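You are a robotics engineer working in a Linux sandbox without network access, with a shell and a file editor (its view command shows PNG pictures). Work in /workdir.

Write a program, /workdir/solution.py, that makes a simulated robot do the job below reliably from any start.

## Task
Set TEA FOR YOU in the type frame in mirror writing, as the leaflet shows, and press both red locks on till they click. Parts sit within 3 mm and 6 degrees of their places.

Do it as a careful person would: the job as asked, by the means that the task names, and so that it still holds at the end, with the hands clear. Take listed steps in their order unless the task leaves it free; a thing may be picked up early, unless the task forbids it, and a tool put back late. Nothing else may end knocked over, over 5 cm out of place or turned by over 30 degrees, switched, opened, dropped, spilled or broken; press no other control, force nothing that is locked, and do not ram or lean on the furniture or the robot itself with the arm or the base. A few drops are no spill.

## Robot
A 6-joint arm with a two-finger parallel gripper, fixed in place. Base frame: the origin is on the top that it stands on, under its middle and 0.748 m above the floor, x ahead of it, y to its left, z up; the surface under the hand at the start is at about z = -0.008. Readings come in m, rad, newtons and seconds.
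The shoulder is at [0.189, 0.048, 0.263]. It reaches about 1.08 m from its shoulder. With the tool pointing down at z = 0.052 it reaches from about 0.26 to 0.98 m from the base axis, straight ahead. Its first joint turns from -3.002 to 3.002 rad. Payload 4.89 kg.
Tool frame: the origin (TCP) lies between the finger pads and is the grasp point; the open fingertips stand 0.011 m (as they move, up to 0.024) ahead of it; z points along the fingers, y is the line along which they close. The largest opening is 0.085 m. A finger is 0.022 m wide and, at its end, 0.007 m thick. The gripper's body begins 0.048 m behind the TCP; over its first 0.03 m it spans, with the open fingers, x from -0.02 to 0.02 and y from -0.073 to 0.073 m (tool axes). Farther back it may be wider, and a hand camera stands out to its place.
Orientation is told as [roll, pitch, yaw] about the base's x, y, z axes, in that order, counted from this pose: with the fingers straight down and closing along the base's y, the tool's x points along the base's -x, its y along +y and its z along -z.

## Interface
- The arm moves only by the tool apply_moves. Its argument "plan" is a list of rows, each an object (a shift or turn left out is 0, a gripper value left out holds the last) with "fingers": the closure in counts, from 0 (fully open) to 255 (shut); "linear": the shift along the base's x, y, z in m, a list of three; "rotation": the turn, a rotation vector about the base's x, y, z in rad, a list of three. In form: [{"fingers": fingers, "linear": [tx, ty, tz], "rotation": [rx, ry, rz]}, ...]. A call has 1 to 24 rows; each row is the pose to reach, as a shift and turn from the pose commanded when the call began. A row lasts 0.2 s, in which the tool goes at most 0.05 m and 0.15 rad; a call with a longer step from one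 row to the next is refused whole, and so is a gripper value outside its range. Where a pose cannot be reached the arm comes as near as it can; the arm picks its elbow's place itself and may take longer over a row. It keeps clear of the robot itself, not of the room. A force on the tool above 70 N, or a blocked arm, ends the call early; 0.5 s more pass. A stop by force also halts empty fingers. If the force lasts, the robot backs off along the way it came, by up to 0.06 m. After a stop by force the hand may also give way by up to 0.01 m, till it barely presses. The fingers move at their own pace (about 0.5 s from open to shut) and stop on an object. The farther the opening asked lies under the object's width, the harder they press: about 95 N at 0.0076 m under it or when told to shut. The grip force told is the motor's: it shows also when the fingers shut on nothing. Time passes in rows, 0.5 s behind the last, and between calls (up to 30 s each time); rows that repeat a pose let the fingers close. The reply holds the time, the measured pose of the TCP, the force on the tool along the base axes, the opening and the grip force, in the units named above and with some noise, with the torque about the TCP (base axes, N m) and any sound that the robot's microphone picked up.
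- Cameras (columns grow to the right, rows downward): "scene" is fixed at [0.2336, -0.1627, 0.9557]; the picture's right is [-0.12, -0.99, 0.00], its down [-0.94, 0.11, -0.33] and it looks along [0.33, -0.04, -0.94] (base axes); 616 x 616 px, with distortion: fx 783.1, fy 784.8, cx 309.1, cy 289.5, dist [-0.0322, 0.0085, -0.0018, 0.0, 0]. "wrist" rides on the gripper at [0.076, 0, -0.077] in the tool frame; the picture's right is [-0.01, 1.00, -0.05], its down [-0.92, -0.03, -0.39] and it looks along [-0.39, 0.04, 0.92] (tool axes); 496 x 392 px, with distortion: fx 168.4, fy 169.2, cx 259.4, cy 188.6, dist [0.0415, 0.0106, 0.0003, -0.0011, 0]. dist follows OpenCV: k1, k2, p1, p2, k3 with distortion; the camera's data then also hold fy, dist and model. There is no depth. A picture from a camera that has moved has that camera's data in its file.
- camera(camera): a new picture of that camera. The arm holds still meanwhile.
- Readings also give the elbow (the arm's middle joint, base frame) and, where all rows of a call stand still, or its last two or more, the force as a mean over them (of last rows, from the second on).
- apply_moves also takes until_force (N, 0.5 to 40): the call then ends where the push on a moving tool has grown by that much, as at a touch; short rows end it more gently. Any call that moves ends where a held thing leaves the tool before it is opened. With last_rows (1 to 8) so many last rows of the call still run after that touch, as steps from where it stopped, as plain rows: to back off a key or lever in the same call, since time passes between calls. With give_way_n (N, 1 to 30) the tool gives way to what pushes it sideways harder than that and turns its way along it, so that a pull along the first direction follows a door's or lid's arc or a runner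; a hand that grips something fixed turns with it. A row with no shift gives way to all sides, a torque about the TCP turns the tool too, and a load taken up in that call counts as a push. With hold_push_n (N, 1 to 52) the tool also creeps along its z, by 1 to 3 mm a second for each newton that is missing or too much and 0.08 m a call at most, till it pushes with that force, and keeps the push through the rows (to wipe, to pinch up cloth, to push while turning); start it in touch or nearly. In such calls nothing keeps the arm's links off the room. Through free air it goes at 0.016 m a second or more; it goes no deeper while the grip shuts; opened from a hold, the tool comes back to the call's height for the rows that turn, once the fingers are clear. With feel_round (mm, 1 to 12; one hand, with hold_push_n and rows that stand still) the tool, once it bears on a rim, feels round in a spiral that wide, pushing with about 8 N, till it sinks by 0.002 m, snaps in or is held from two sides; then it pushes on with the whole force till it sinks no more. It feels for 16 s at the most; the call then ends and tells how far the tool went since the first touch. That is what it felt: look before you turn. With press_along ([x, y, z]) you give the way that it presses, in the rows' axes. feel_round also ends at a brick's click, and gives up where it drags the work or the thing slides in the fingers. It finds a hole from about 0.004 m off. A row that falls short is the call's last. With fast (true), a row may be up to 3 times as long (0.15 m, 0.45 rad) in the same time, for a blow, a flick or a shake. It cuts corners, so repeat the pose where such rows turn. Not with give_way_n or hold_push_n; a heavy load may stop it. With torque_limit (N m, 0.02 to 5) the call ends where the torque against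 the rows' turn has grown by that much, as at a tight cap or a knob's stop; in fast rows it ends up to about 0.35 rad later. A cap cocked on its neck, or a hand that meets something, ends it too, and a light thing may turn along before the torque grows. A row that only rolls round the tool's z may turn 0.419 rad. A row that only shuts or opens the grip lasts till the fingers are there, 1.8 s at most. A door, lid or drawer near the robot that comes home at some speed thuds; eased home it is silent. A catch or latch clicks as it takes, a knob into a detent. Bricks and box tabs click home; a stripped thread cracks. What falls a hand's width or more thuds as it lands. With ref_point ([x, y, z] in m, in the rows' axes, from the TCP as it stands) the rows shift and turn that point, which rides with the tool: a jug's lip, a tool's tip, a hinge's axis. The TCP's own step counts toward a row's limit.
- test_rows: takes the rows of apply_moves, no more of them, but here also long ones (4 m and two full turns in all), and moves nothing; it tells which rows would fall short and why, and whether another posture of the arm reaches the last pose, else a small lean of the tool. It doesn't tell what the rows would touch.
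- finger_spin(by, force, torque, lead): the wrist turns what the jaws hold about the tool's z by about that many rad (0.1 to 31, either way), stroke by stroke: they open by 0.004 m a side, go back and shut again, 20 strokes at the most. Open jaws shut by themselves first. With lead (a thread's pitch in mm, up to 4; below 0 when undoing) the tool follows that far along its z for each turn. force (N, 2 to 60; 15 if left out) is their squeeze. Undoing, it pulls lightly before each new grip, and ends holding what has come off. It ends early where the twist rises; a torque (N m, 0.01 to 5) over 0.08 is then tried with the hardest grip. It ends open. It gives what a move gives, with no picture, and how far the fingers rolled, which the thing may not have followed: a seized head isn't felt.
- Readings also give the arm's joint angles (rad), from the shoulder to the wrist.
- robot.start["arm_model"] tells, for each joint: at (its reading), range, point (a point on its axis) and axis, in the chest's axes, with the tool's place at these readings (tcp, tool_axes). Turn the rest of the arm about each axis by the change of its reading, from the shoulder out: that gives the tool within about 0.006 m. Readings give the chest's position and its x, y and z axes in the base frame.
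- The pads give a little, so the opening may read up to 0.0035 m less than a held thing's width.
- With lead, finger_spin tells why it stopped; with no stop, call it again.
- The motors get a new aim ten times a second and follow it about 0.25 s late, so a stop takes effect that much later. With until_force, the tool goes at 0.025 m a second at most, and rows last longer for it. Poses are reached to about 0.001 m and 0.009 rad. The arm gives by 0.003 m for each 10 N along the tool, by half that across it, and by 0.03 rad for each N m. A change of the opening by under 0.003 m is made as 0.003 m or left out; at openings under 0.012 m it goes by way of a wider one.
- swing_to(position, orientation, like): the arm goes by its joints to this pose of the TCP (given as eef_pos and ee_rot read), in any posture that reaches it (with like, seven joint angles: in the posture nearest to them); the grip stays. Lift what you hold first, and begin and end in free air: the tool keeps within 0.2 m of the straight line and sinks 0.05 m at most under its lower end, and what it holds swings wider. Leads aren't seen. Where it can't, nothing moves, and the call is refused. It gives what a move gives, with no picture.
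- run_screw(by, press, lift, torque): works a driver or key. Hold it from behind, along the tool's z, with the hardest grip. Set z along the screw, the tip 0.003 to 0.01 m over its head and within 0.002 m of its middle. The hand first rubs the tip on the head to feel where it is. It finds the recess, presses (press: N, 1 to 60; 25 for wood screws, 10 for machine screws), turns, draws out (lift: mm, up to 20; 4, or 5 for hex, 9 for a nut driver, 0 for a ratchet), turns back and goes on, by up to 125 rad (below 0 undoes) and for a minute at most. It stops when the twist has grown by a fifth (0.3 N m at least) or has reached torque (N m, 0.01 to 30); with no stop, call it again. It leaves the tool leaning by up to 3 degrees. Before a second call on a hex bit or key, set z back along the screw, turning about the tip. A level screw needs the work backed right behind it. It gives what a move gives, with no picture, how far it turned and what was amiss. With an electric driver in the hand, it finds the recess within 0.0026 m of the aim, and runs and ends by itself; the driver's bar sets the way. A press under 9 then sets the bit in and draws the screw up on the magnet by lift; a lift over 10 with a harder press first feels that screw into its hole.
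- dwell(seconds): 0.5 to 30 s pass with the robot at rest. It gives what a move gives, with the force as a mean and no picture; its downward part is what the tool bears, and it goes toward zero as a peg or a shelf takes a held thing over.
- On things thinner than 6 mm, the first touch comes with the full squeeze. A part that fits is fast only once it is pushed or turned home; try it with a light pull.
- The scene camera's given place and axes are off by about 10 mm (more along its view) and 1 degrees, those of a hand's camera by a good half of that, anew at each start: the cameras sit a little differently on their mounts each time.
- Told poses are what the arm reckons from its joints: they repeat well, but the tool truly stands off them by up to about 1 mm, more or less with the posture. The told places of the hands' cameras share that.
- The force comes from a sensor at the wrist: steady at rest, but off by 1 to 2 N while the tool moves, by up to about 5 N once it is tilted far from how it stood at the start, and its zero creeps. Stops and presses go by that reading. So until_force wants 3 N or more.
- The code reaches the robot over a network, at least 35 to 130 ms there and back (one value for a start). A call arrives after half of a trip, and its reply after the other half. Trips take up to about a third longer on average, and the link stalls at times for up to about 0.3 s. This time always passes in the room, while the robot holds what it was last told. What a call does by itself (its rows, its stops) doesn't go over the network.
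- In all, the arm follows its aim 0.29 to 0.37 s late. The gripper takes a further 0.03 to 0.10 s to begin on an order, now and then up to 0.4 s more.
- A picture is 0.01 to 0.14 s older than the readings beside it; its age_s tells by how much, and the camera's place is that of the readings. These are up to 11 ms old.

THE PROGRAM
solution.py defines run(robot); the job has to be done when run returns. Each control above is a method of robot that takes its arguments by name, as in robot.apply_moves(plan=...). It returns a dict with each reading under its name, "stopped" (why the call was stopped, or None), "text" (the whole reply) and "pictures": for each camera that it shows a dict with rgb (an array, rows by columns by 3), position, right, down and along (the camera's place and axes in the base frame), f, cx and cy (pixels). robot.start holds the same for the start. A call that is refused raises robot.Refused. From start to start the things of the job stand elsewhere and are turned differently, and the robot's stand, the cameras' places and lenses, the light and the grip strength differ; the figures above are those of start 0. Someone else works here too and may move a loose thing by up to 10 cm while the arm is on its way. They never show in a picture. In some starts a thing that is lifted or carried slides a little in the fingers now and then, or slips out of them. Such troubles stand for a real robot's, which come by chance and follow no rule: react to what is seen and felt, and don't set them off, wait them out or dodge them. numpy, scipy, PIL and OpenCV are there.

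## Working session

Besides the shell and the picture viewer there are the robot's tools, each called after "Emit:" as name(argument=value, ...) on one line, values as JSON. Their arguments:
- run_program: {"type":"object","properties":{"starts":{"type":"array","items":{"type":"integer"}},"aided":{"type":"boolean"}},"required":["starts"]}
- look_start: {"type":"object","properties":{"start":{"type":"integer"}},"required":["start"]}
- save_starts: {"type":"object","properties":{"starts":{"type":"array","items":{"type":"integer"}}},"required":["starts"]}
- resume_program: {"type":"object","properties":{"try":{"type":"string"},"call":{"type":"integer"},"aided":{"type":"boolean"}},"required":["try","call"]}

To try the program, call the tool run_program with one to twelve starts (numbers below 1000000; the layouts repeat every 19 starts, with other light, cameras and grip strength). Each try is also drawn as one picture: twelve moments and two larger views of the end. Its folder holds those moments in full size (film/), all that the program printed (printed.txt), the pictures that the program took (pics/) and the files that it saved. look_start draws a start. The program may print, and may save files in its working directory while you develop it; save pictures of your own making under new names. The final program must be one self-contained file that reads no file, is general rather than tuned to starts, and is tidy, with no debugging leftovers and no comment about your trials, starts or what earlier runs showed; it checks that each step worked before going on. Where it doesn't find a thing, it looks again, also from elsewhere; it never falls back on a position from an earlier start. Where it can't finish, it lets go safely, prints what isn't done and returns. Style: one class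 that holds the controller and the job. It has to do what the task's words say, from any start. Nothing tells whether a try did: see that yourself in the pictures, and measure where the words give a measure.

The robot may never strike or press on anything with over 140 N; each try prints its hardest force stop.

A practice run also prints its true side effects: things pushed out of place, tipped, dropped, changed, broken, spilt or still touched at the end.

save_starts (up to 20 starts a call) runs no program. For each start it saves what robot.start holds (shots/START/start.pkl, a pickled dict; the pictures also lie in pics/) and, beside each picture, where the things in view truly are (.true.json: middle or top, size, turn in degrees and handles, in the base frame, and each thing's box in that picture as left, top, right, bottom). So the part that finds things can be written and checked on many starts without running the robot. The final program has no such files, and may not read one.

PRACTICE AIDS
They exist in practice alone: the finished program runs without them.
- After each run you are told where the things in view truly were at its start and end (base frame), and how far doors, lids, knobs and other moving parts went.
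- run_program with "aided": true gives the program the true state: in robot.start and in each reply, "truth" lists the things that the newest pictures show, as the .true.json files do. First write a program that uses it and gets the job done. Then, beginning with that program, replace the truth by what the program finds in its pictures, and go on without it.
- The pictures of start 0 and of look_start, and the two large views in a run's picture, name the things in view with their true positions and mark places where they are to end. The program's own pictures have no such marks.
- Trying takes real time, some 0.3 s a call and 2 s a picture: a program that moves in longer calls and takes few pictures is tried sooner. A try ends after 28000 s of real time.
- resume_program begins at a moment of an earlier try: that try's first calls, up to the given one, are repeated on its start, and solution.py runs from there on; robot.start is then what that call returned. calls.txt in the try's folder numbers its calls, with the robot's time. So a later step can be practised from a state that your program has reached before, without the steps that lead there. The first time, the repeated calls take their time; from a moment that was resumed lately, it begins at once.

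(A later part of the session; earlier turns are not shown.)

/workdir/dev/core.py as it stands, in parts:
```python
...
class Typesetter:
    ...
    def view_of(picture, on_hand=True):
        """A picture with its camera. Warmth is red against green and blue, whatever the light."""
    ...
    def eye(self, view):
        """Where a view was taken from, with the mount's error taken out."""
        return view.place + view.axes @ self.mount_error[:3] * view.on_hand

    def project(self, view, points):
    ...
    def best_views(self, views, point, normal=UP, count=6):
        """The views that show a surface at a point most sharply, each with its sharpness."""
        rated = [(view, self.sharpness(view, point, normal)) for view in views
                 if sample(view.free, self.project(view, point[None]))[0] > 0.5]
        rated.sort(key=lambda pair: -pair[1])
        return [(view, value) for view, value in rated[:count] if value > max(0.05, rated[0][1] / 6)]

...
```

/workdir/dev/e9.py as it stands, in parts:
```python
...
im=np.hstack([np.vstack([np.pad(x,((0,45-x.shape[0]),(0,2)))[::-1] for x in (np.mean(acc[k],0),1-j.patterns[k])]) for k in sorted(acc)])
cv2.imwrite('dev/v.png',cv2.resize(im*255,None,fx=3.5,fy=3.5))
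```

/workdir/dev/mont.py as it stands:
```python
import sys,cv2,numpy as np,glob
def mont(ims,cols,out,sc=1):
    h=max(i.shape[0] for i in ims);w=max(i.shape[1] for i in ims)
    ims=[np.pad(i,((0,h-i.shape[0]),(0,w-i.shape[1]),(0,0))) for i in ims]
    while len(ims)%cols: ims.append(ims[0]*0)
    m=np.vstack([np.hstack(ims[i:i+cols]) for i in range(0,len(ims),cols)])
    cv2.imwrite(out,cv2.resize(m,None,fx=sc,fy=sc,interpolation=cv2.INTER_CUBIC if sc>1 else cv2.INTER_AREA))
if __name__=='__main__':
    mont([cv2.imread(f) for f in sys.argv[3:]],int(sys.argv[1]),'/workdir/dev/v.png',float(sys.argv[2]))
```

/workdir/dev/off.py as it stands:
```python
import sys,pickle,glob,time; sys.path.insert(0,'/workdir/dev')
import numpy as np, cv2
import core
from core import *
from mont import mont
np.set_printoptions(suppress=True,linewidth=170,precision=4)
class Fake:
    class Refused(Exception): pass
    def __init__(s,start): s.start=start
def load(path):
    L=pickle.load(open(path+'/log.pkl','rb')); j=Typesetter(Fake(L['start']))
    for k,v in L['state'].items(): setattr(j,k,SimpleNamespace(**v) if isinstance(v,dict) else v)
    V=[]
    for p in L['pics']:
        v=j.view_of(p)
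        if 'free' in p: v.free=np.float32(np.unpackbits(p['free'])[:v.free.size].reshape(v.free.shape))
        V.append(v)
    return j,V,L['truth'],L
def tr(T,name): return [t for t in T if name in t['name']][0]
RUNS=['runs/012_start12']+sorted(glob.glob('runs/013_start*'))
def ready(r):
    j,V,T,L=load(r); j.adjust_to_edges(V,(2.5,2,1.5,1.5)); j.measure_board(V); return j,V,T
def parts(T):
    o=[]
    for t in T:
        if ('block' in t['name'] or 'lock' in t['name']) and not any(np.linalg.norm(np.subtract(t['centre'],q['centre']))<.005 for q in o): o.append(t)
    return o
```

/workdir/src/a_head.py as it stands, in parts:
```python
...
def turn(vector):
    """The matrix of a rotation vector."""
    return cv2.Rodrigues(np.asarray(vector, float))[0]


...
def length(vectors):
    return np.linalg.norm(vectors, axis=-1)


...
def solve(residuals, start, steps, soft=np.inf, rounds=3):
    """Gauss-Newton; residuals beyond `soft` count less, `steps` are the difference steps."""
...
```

```bash
cd /workdir && cat > dev/e11.py <<'E'
from off import *
ims=[]
for r,n in (('runs/012_start12','letter y'),('runs/013_start18','letter l'),('runs/013_start4','letter r'),('runs/013_start4','space')):
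    j,V,T=ready(r); p=tr(T,n); c=np.array(p['centre']); print(p,((c-j.board.centre)@j.board.axes).round(3),j.board.size)
    vs=j.best_views(V,c)
    for k in range(6):
        im=np.zeros((240,240,3),'uint8')
        if k<len(vs):
            v=vs[k][0]; u=j.project(v,c); im=cv2.resize(cv2.getRectSubPix(v.rgb.astype('uint8'),(80,80),tuple(map(float,u))),None,fx=3,fy=3)[:,:,::-1].copy(); cv2.putText(im,'%d %.2f'%([id(x) for x in V].index(id(v)),vs[k][1]),(2,12),0,.4,(255,255,255))
        ims.append(im)
mont(ims,6,'dev/v.png')
E
python3 dev/e11.py
```

```text
{'name': 'letter y block', 'centre': [0.148, -0.228, 0.021], 'size': [0.017, 0.023, 0.023], 'yaw': 0.0, 'tilt': 0, 'foot_top_z': [0.01, 0.033]} [ 0.217 -0.142  0.012] [0.638 0.314 0.   ]
{'name': 'letter l block', 'centre': [0.166, -0.229, 0.022], 'size': [0.017, 0.023, 0.023], 'yaw': -89.0, 'tilt': 0, 'foot_top_z': [0.01, 0.033]} [-0.272 -0.104  0.012] [0.652 0.316 0.   ]
{'name': 'letter r block', 'centre': [0.426, -0.579, 0.01], 'size': [0.017, 0.023, 0.023], 'yaw': 38.0, 'tilt': 0, 'foot_top_z': [-0.001, 0.021]} [ 0.238 -0.186  0.001] [0.628 0.3   0.   ]
{'name': 'space block', 'centre': [0.535, -0.13, 0.019], 'size': [0.017, 0.023, 0.017], 'yaw': -167.0, 'tilt': 0, 'foot_top_z': [0.01, 0.027]} [-0.081  0.148  0.01 ] [0.628 0.3   0.   ]
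```

View /workdir/dev/v.png

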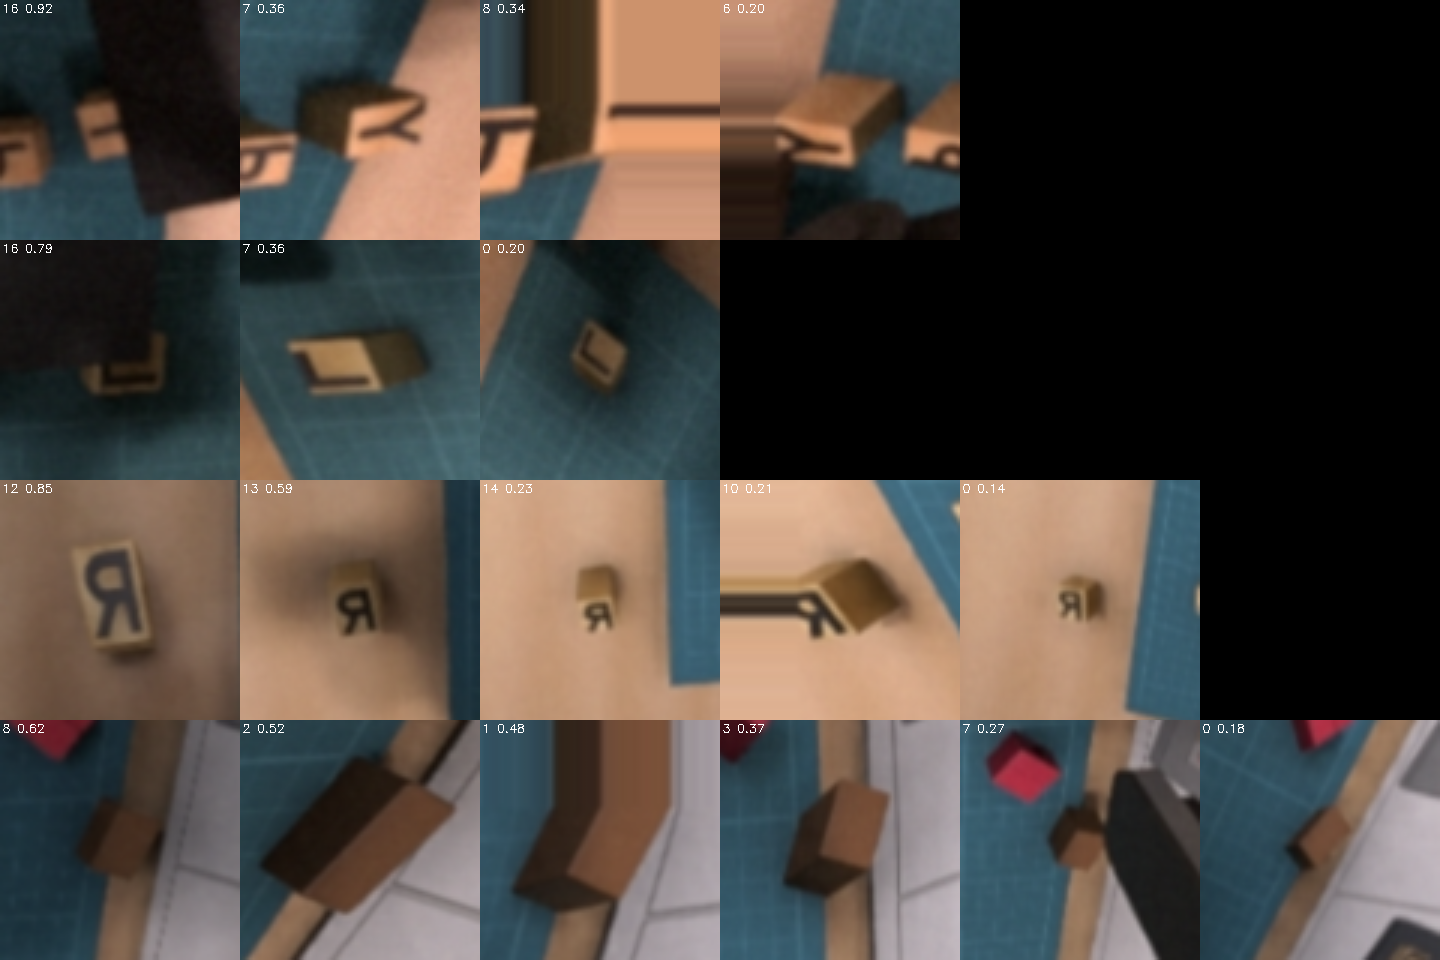

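```bash
cd /workdir && cat > dev/e12.py <<'E'
from off import *
ims=[]
for r in ('runs/012_start12','runs/013_start18','runs/013_start3'):
    j,V,T,L=load(r)
    for k in (7,16): ims.append((255*(V[k].rgb[:,:,::-1]/255)**.55).astype('uint8'))
    ims.append(cv2.resize((255*(np.array(L['start']['pictures']['scene']['rgb'])[:,:,::-1]/255)**.55).astype('uint8')[-487:],(496,392)))
mont(ims,3,'dev/v.png')
E
python3 dev/e12.py; ls runs/012_start12 runs/012_start12/film
```

```text
runs/012_start12:
calls.txt
film
film.png
log.pkl
pics
printed.txt
solution.py

runs/012_start12/film:
00_0s.png
01_5s.png
02_11s.png
03_16s.png
04_22s.png
05_28s.png
06_40s.png
07_46s.png
08_52s.png
09_58s.png
10_64s.png
11_65s.png
```

View /workdir/dev/v.png

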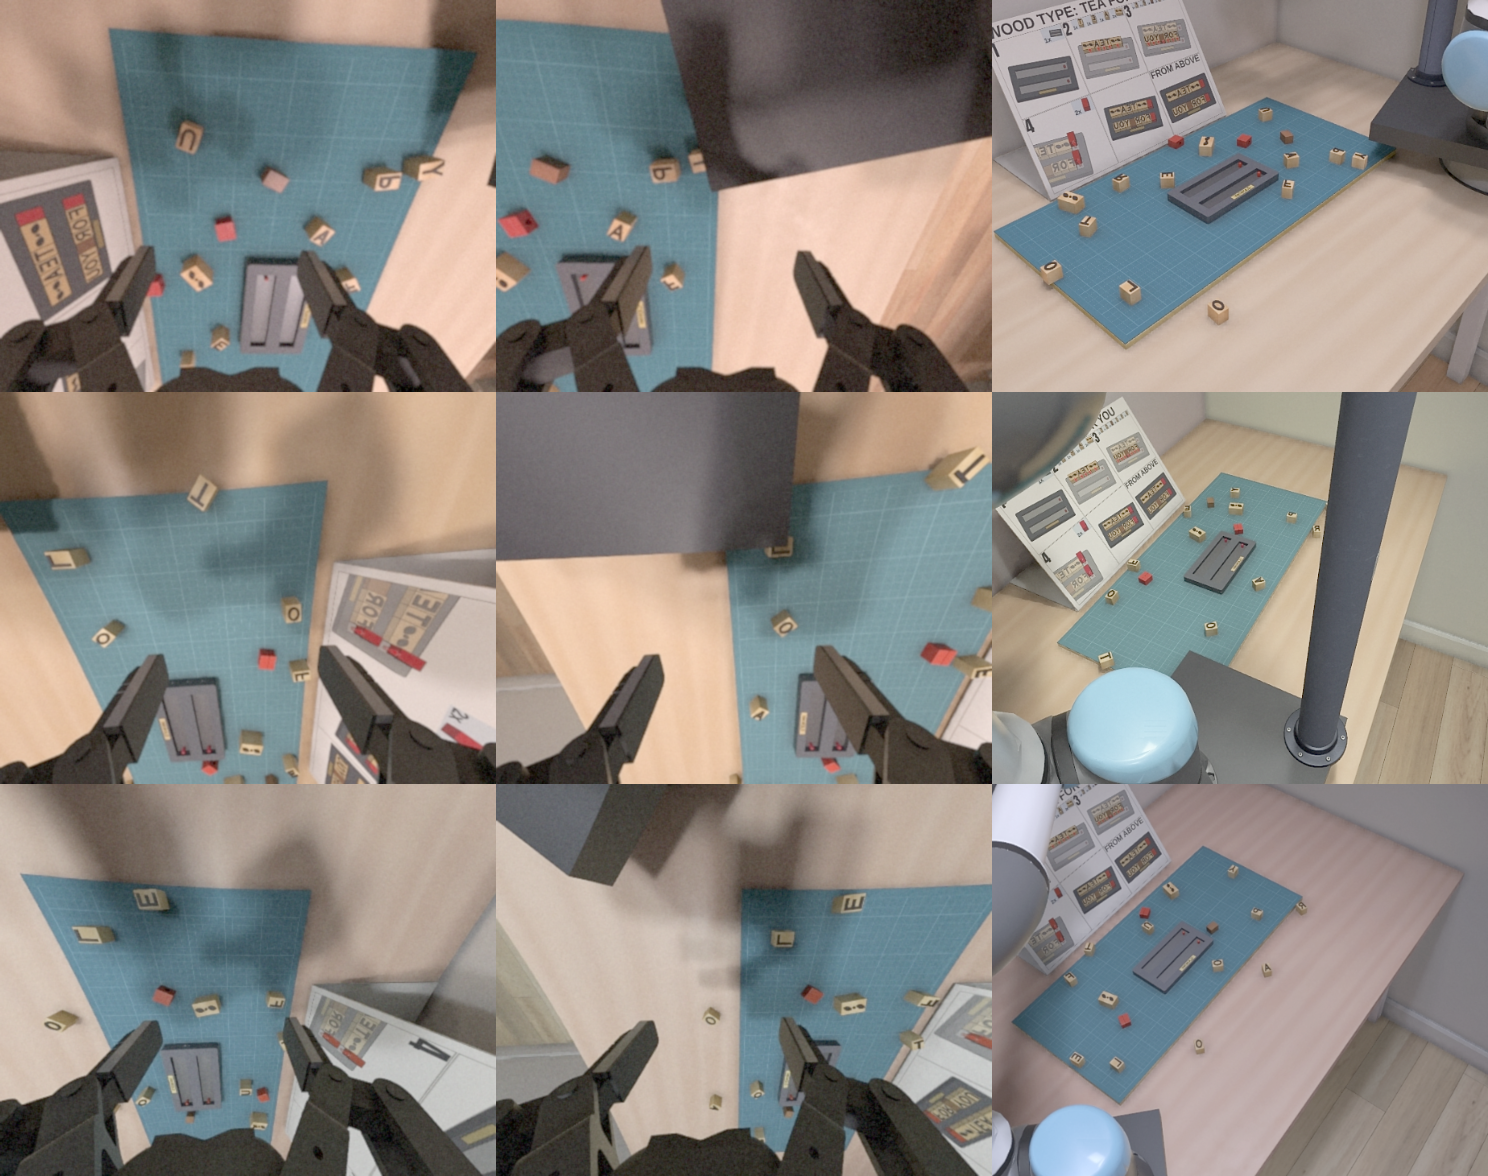

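```bash
cd /workdir && cat > dev/e13.py <<'E'
from off import *
def ray(j,v,u):
    K=np.array([[v.focus[0],0,v.middle[0]],[0,v.focus[1],v.middle[1]],[0,0,1]]); x=cv2.undistortPoints(np.float64([[u]]),K,np.array(v.lens))[0,0]
    d=v.axes@turn(j.mount_error[3:]*v.on_hand)@np.r_[x,1]; return j.eye(v),d/length(d)
R=[]
for r,u in (('runs/012_start12',(216,190)),('runs/013_start18',(293,152))):
    j,V,T=ready(r); R.append(ray(j,V[16],u)); print(R[-1])
    if '12' in r:
        S=j.view_of(j.robot.start['pictures']['scene'],False); print(S.rgb.shape)
        h,w=S.rgb.shape[:2]
        cv=lambda x,y:((x-992)*w/496,h-487+y*487/392)
        R.append(ray(j,S,cv(1372,124))); low=ray(j,S,cv(1369,139))
A=sum(np.eye(3)-np.outer(d,d) for o,d in R); b=sum((np.eye(3)-np.outer(d,d))@o for o,d in R); p=np.linalg.solve(A,b); print(p,[length(np.cross(p-o,d)) for o,d in R])
o,d=low; t=(p-o)[:2]@d[:2]/(d[:2]@d[:2]); print('low',o+t*d)
j,V,T=ready('runs/013_start3')
o,d=ray(j,V[16],(76,93)); q=o+d*(p[2]-o[2])/d[2]; print(q)
o,d=ray(j,V[16],(115,100)); t=(q-o)[:2]@d[:2]/(d[:2]@d[:2]); print('low',o+t*d)
print(j.robot.start['arm_model'])
E
python3 dev/e13.py; python3 - <<'E'
import json,glob,numpy as np
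for s in range(19):
    T=[]
    for k in (s,s+19):
      for f in glob.glob(f'/workdir/shots/{k}/pics/*.true.json'): 
        d=json.load(open(f)); T+=d if isinstance(d,list) else d.get('things',[])
    P={(t['name'],tuple(np.round(t['centre'][:2],2))):t for t in T if 'lock' in t['name']}
    print(s,len(P),[(t['name'][:8],t['centre'][:2],t['tilt']) for t in P.values() if np.hypot(*t['centre'][:2])<.36 or t['centre'][0]<.03 and t['centre'][1]<0 or np.hypot(*t['centre'][:2])>.87 or (t['tilt'] and 'red' not in t['name'])])
E
```

```text
(array([ 0.0989, -0.1958,  0.2274]), array([ 0.3721, -0.1377, -0.9179]))
(616, 616, 3)
(array([ 0.1174, -0.1965,  0.2118]), array([ 0.2997, -0.1586, -0.9408]))
[ 0.1532 -0.2119  0.0939] [np.float64(0.003913529744172434), np.float64(0.008406597603158093), np.float64(0.00467558161540197)]
low [ 0.1517 -0.2056  0.0623]
[0.1536 0.1261 0.0939]
low [0.1524 0.1253 0.0616]
{'at': [1.54008, 0.14626, 0.0, 1.67639, 1.82247, 1.57097, 1.54008], 'range': [[-2.96706, 2.96706], [-1.65806, 1.95477], [0.0, 0.0], [0.03491, 2.86234], [-1.15192, 4.76475], [-2.96706, 2.96706], [-3.05433, 3.05433]], 'point': [[0.06, 0.0, 0.0], [-0.0779, 0.0042, 0.0], [-0.0779, 0.0042, 0.0], [0.0549, 0.0621, 0.4205], [0.0666, 0.4416, 0.3228], [-0.0604, 0.4455, 0.3228], [-0.0573, 0.5454, 0.2228]], 'axis': [[0.0, 0.0, 1.0], [-0.9995, 0.0307, 0.0], [0.0, 0.0, 0.0], [-0.9995, 0.0307, 0.0], [0.9995, -0.0307, 0.0], [-0.0307, -0.9995, 0.0003], [0.0001, -0.0003, -1.0]], 'slides': [False, False, False, False, False, False, False], 'tcp': [-0.0573, 0.5453, 0.0807], 'tool_axes': [[-1.0, 0.0001, -0.0001], [0.0001, 1.0, -0.0003], [0.0001, -0.0003, -1.0]]}
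0 15 [('letter o', [0.334, -0.131], 0)]
1 16 [('letter t', [0.327, -0.109], 0), ('letter l', [0.22, -0.186], 0)]
2 17 [('letter a', [0.001, -0.815], 0), ('letter u', [-0.034, -0.637], 90), ('letter u', [-0.023, -0.647], 0), ('letter l', [0.141, -0.284], 0)]
3 14 [('letter e', [0.001, 0.293], 0)]
4 16 []
5 14 [('space bl', [0.246, -0.148], 0), ('letter f', [0.128, -0.268], 0)]
6 15 [('letter r', [0.147, -0.316], 90), ('letter r', [0.148, -0.313], 90)]
7 16 [('letter o', [0.537, -0.72], 0), ('letter l', [0.269, -0.169], 0)]
8 15 []
9 14 []
10 14 [('letter r', [0.087, -0.282], 0), ('letter o', [0.073, -0.351], 0)]
11 14 []
12 15 [('letter y', [0.148, -0.228], 0), ('letter p', [0.151, -0.268], 0)]
13 16 [('letter l', [0.172, -0.268], 0)]
14 14 []
15 17 [('letter a', [0.253, 0.381], 90), ('letter o', [0.347, 0.463], 90), ('letter a', [0.277, 0.38], 90), ('letter o', [0.343, 0.461], 90)]
16 15 []
17 15 [('letter e', [0.228, -0.269], 0)]
18 15 [('letter t', [0.311, -0.177], 0)]
```

```bash
cd /workdir && cut -c1-420 runs/011_start2/printed.txt | tail -40; tail -45 runs/011_start2/solution.py | cut -c1-220
```

```text
STOP ["out of reach, approached as far as the arm can: row 4 (row 4: the arm would meet the rob
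set t 140.4 pos [0.2439, -0.3832, 0.0438] err [0. 0. 0.] [-0.001 -0.002  0.002] F [3.3, -0.5, 0.8] gap 0.0232 20.2
[ 0.24409587 -0.38301092  0.03714389]
{'name': 'red lock', 'centre': [0.233, -0.4, 0.019], 'size': [0.015, 0.023, 0.02], 'yaw': 69.0, 'tilt': 0, 'foot_top_z': [0.009, 0.029]} [[0.156, -0.563, 0.016]]
grip t 146.4 pos [0.2328, -0.3998, 0.0436] err [-0.2  0.2 -0.4] [-0.005 -0.003  0.001] F [0.7, 0.1, 0.6] gap 0.0243 25.2
STOP ["stopped in row 8: the force on the tool changed by as much as was asked; the commanded p
touch [ 0.40117638 -0.19704536 -0.3       ]
feel 7.7 t 160.0 pos [0.1627, -0.6266, 0.051] err [0. 0. 0.] [ 0.002 -0.005  0.   ] F [0.2, -0.3, 2.3] gap 0.0236 24.7
stopped in row 3: it sank and bears again, or is held from two sides; the commanded pose is now the measured one ['mean force: [0.49, 0.36, 8.88]', 'the tool went since the first touch: [-0.0005, 0.0007, -0.008]', 'heard: snap', 'stopped in row 3: it sank and bears again, or is held from two sides; the commanded pose is now the measured one']
felt [-0.06492509 -0.82374259 -8.1       ]
still t 161.3 pos [0.1627, -0.6266, 0.051] err [0. 0. 0.] [ 0.001 -0.004 -0.002] F [0.5, -0.3, 1.1] gap 0.0236 24.7
open t 162.3 pos [0.1627, -0.6266, 0.051] err [0. 0. 0.] [ 0.001 -0.004 -0.002] F [0.4, -0.2, 0.9] gap 0.0304 0.1
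up t 163.2 pos [0.1628, -0.6265, 0.0901] err [ 0.1  0.1 -0.9] [ 0.001 -0.004 -0.002] F [0.3, -0.2, 0.1] gap 0.0304 0.0
{'name': 'red lock', 'centre': [0.163, -0.627, 0.027], 'size': [0.015, 0.023, 0.02], 'yaw': 74.0, 'tilt': 0, 'foot_top_z': [0.017, 0.037]} [[0.157, -0.561, 0.016]]
grip t 169.5 pos [0.0931, -0.7354, 0.0423] err [ 0.1 -0.3 -0.7] [ 0.007  0.002 -0.001] F [0.6, -0.4, 0.7] gap 0.0232 24.8
STOP ["stopped in row 8: the force on the tool changed by as much as was asked; the commanded p
touch [-0.33931277  0.09376047 -1.4       ]
feel 3.1 t 180.8 pos [0.1782, -0.5662, 0.0499] err [0. 0. 0.] [0.    0.002 0.001] F [0.3, 0.2, 1.0] gap 0.0232 24.9
stopped in row 3: it sank and bears again, or is held from two sides; the commanded pose is now the measured one ['mean force: [-0.59, 1.49, 6.49]', 'the tool went since the first touch: [0.0, 0.0008, -0.0073]', 'stopped in row 3: it sank and bears again, or is held from two sides; the commanded pose is now the measured one']
felt [-1.1673702  -0.31160468 -8.7       ]
open t 181.9 pos [0.1782, -0.5662, 0.0499] err [0. 0. 0.] [0.    0.002 0.001] F [0.8, -0.3, 0.4] gap 0.03 0.1
up t 182.9 pos [0.1783, -0.5664, 0.0903] err [ 0.1 -0.2  0.4] [-0.001  0.002  0.001] F [0.5, -0.2, 0.4] gap 0.03 0.1
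{'name': 'letter r block', 'centre': [0.18, -0.563, 0.028], 'size': [0.017, 0.023, 0.023], 'yaw': -103.0, 'tilt': 0, 'foot_top_z': [0.016, 0.039]} [[0.157, -0.562, 0.016]]
                print('STOP',str(s.extra())[:90]); s.p=np.array(s.last['eef_pos']); e=s.last['ee_rot']; s.yaw=s.az(s.p)+wrap(e[2]-s.az(s.p)); s.tilt=e[1]; break
        return s.last
    def show(s,tag=''):
        l=s.last; R=Rot.from_euler('xyz',l['ee_rot']).as_matrix()@DOWN
        print(tag,'t',l['time'],'pos',l['eef_pos'],'err',np.round((np.array(l['eef_pos'])-s.p)*1000,1),np.round(Rot.from_matrix(R@tool(s.yaw,s.tilt).T).as_rotvec(),3),'F',l['ft_force'],'gap',l['finger_gap'],l['gripper_fo
    def pic(s,cam='wrist',tag=''):
        r=s.r.camera(camera=cam); r=dict(r); r['tag']=tag; s.log.append(r); return r
    def save(s): pickle.dump(s.log,open('log.pkl','wb'))
    def extra(s): return [l for l in s.last['text'].split('\n') if l.split(':')[0] not in ('time','eef_pos','ee_rot','ft_force','ft_torque','finger_gap','gripper_force','elbow','chest position','chest axes','joint angles
def cnt(g): return int(np.clip(round(255*(1-g/0.0852)),0,255))
def run(robot):
    b=B(robot); T=b.truth
    F=np.array([.15613,-.56208,.0241]); a=-1.80737; s=0.957e-3; RF=rz(a); Z=np.array([0,0,1.]); TIP=.024
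    b.go([0.15,-0.56,0.35],-0.8,0)
    def thing(n,near):
        r=b.pic(); t=min([t for t in r['truth'] if t['name']==n],key=lambda t:np.linalg.norm(np.array(t['centre'])-near)); print(t,[u['centre'] for u in r['truth'] if 'frame' in u['name']]); return t
    b.go(F+Z*.07,a); sw=[]
    for ax in np.eye(3):
        for d in [1]*24+[-1]*24:
            b.go(b.p+ax*d*1.5e-4); sw.append((b.p.copy(),b.last['eef_pos'],b.last['ee_rot'],b.last['joint angles']))
    pickle.dump(sw,open('sw.pkl','wb'))
    c=np.array([.295,-.449,.0165]); y=np.radians(-139)
    R=tool(y,.87); p=c+Z*.002-R[:,2]*TIP
    b.go(p+Z*.08,y,.87,fingers=cnt(.04)); b.go(p); b.go(b.p,fingers=cnt(.016)); b.go(p+Z*.08)
    d=np.array([.24,-.40,.0088+.010]); y2=a; R2=tool(y2,.87-np.pi/2); p2=d+R2@R.T@(p-c)
    b.go(p2+Z*.06,y2,.87-np.pi/2); b.go(p2+Z*.004); b.go(p2-Z*.004,step=.001,until_force=4); b.show('set'); print(p2)
    b.go(b.p,fingers=cnt(.04)); b.go(b.p+Z*.05); b.go(d+Z*.05,y2,0); t=thing('red lock',d); d=np.array(t['centre'])
    p=d+Z*(.010-.009+TIP); b.go(p); b.go(b.p,fingers=cnt(.012)); b.show('grip'); b.go(p+Z*.06)
    def feel(n,mm):
        t=b.last['time']; b.last=robot.apply_moves(plan=[{}]*3,hold_push_n=n,feel_round=mm); b.p=np.array(b.last['eef_pos']); b.show('feel %.1f'%(b.last['time']-t)); print(b.last['stopped'],b.extra())
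    p=F+RF@np.array([64*s,22.5*s+.0008,0])+Z*(TIP+.011+.004)
    b.go(p+Z*.03,a); b.go(p); b.pic()
    b.go(b.p-Z*.014,step=.001,until_force=4); print('touch',(b.p-p)@RF*1000+[0,0,4])
    feel(30,2); print('felt',(b.p-p)@RF*1000+[0,0,4])
    b.last=robot.apply_moves(plan=[{}]*3); b.show('still')
    b.go(b.p,fingers=cnt(.03)); b.show('open'); b.go(b.p+Z*.04); b.show('up'); thing('red lock',p)
    t=[t for t in T if t['name']=='letter r block'][0]
    y=np.radians(t['yaw']); p=np.array([*t['centre'][:2],t['foot_top_z'][1]-.012+TIP])+rz(y)[:,0]*.0035
    b.go([*p[:2],0.1],y,0,fingers=cnt(.04)); b.go(p); b.go(b.p,fingers=255); b.show('grip'); b.go([*p[:2],0.1])
    p=F+RF@np.array([0,22.5*s+.0012,0])+Z*(TIP+.0105+.004)
    b.go(p+Z*.03,a); b.go(p); b.pic()
    b.go(b.p-Z*.014,step=.001,until_force=4); print('touch',(b.p-p)@RF*1000+[0,0,4])
    feel(8,2); print('felt',(b.p-p)@RF*1000+[0,0,4])
    b.go(b.p,fingers=cnt(.03)); b.show('open'); b.go(b.p+Z*.04); b.show('up'); thing('letter r block',p)
    b.save()
```

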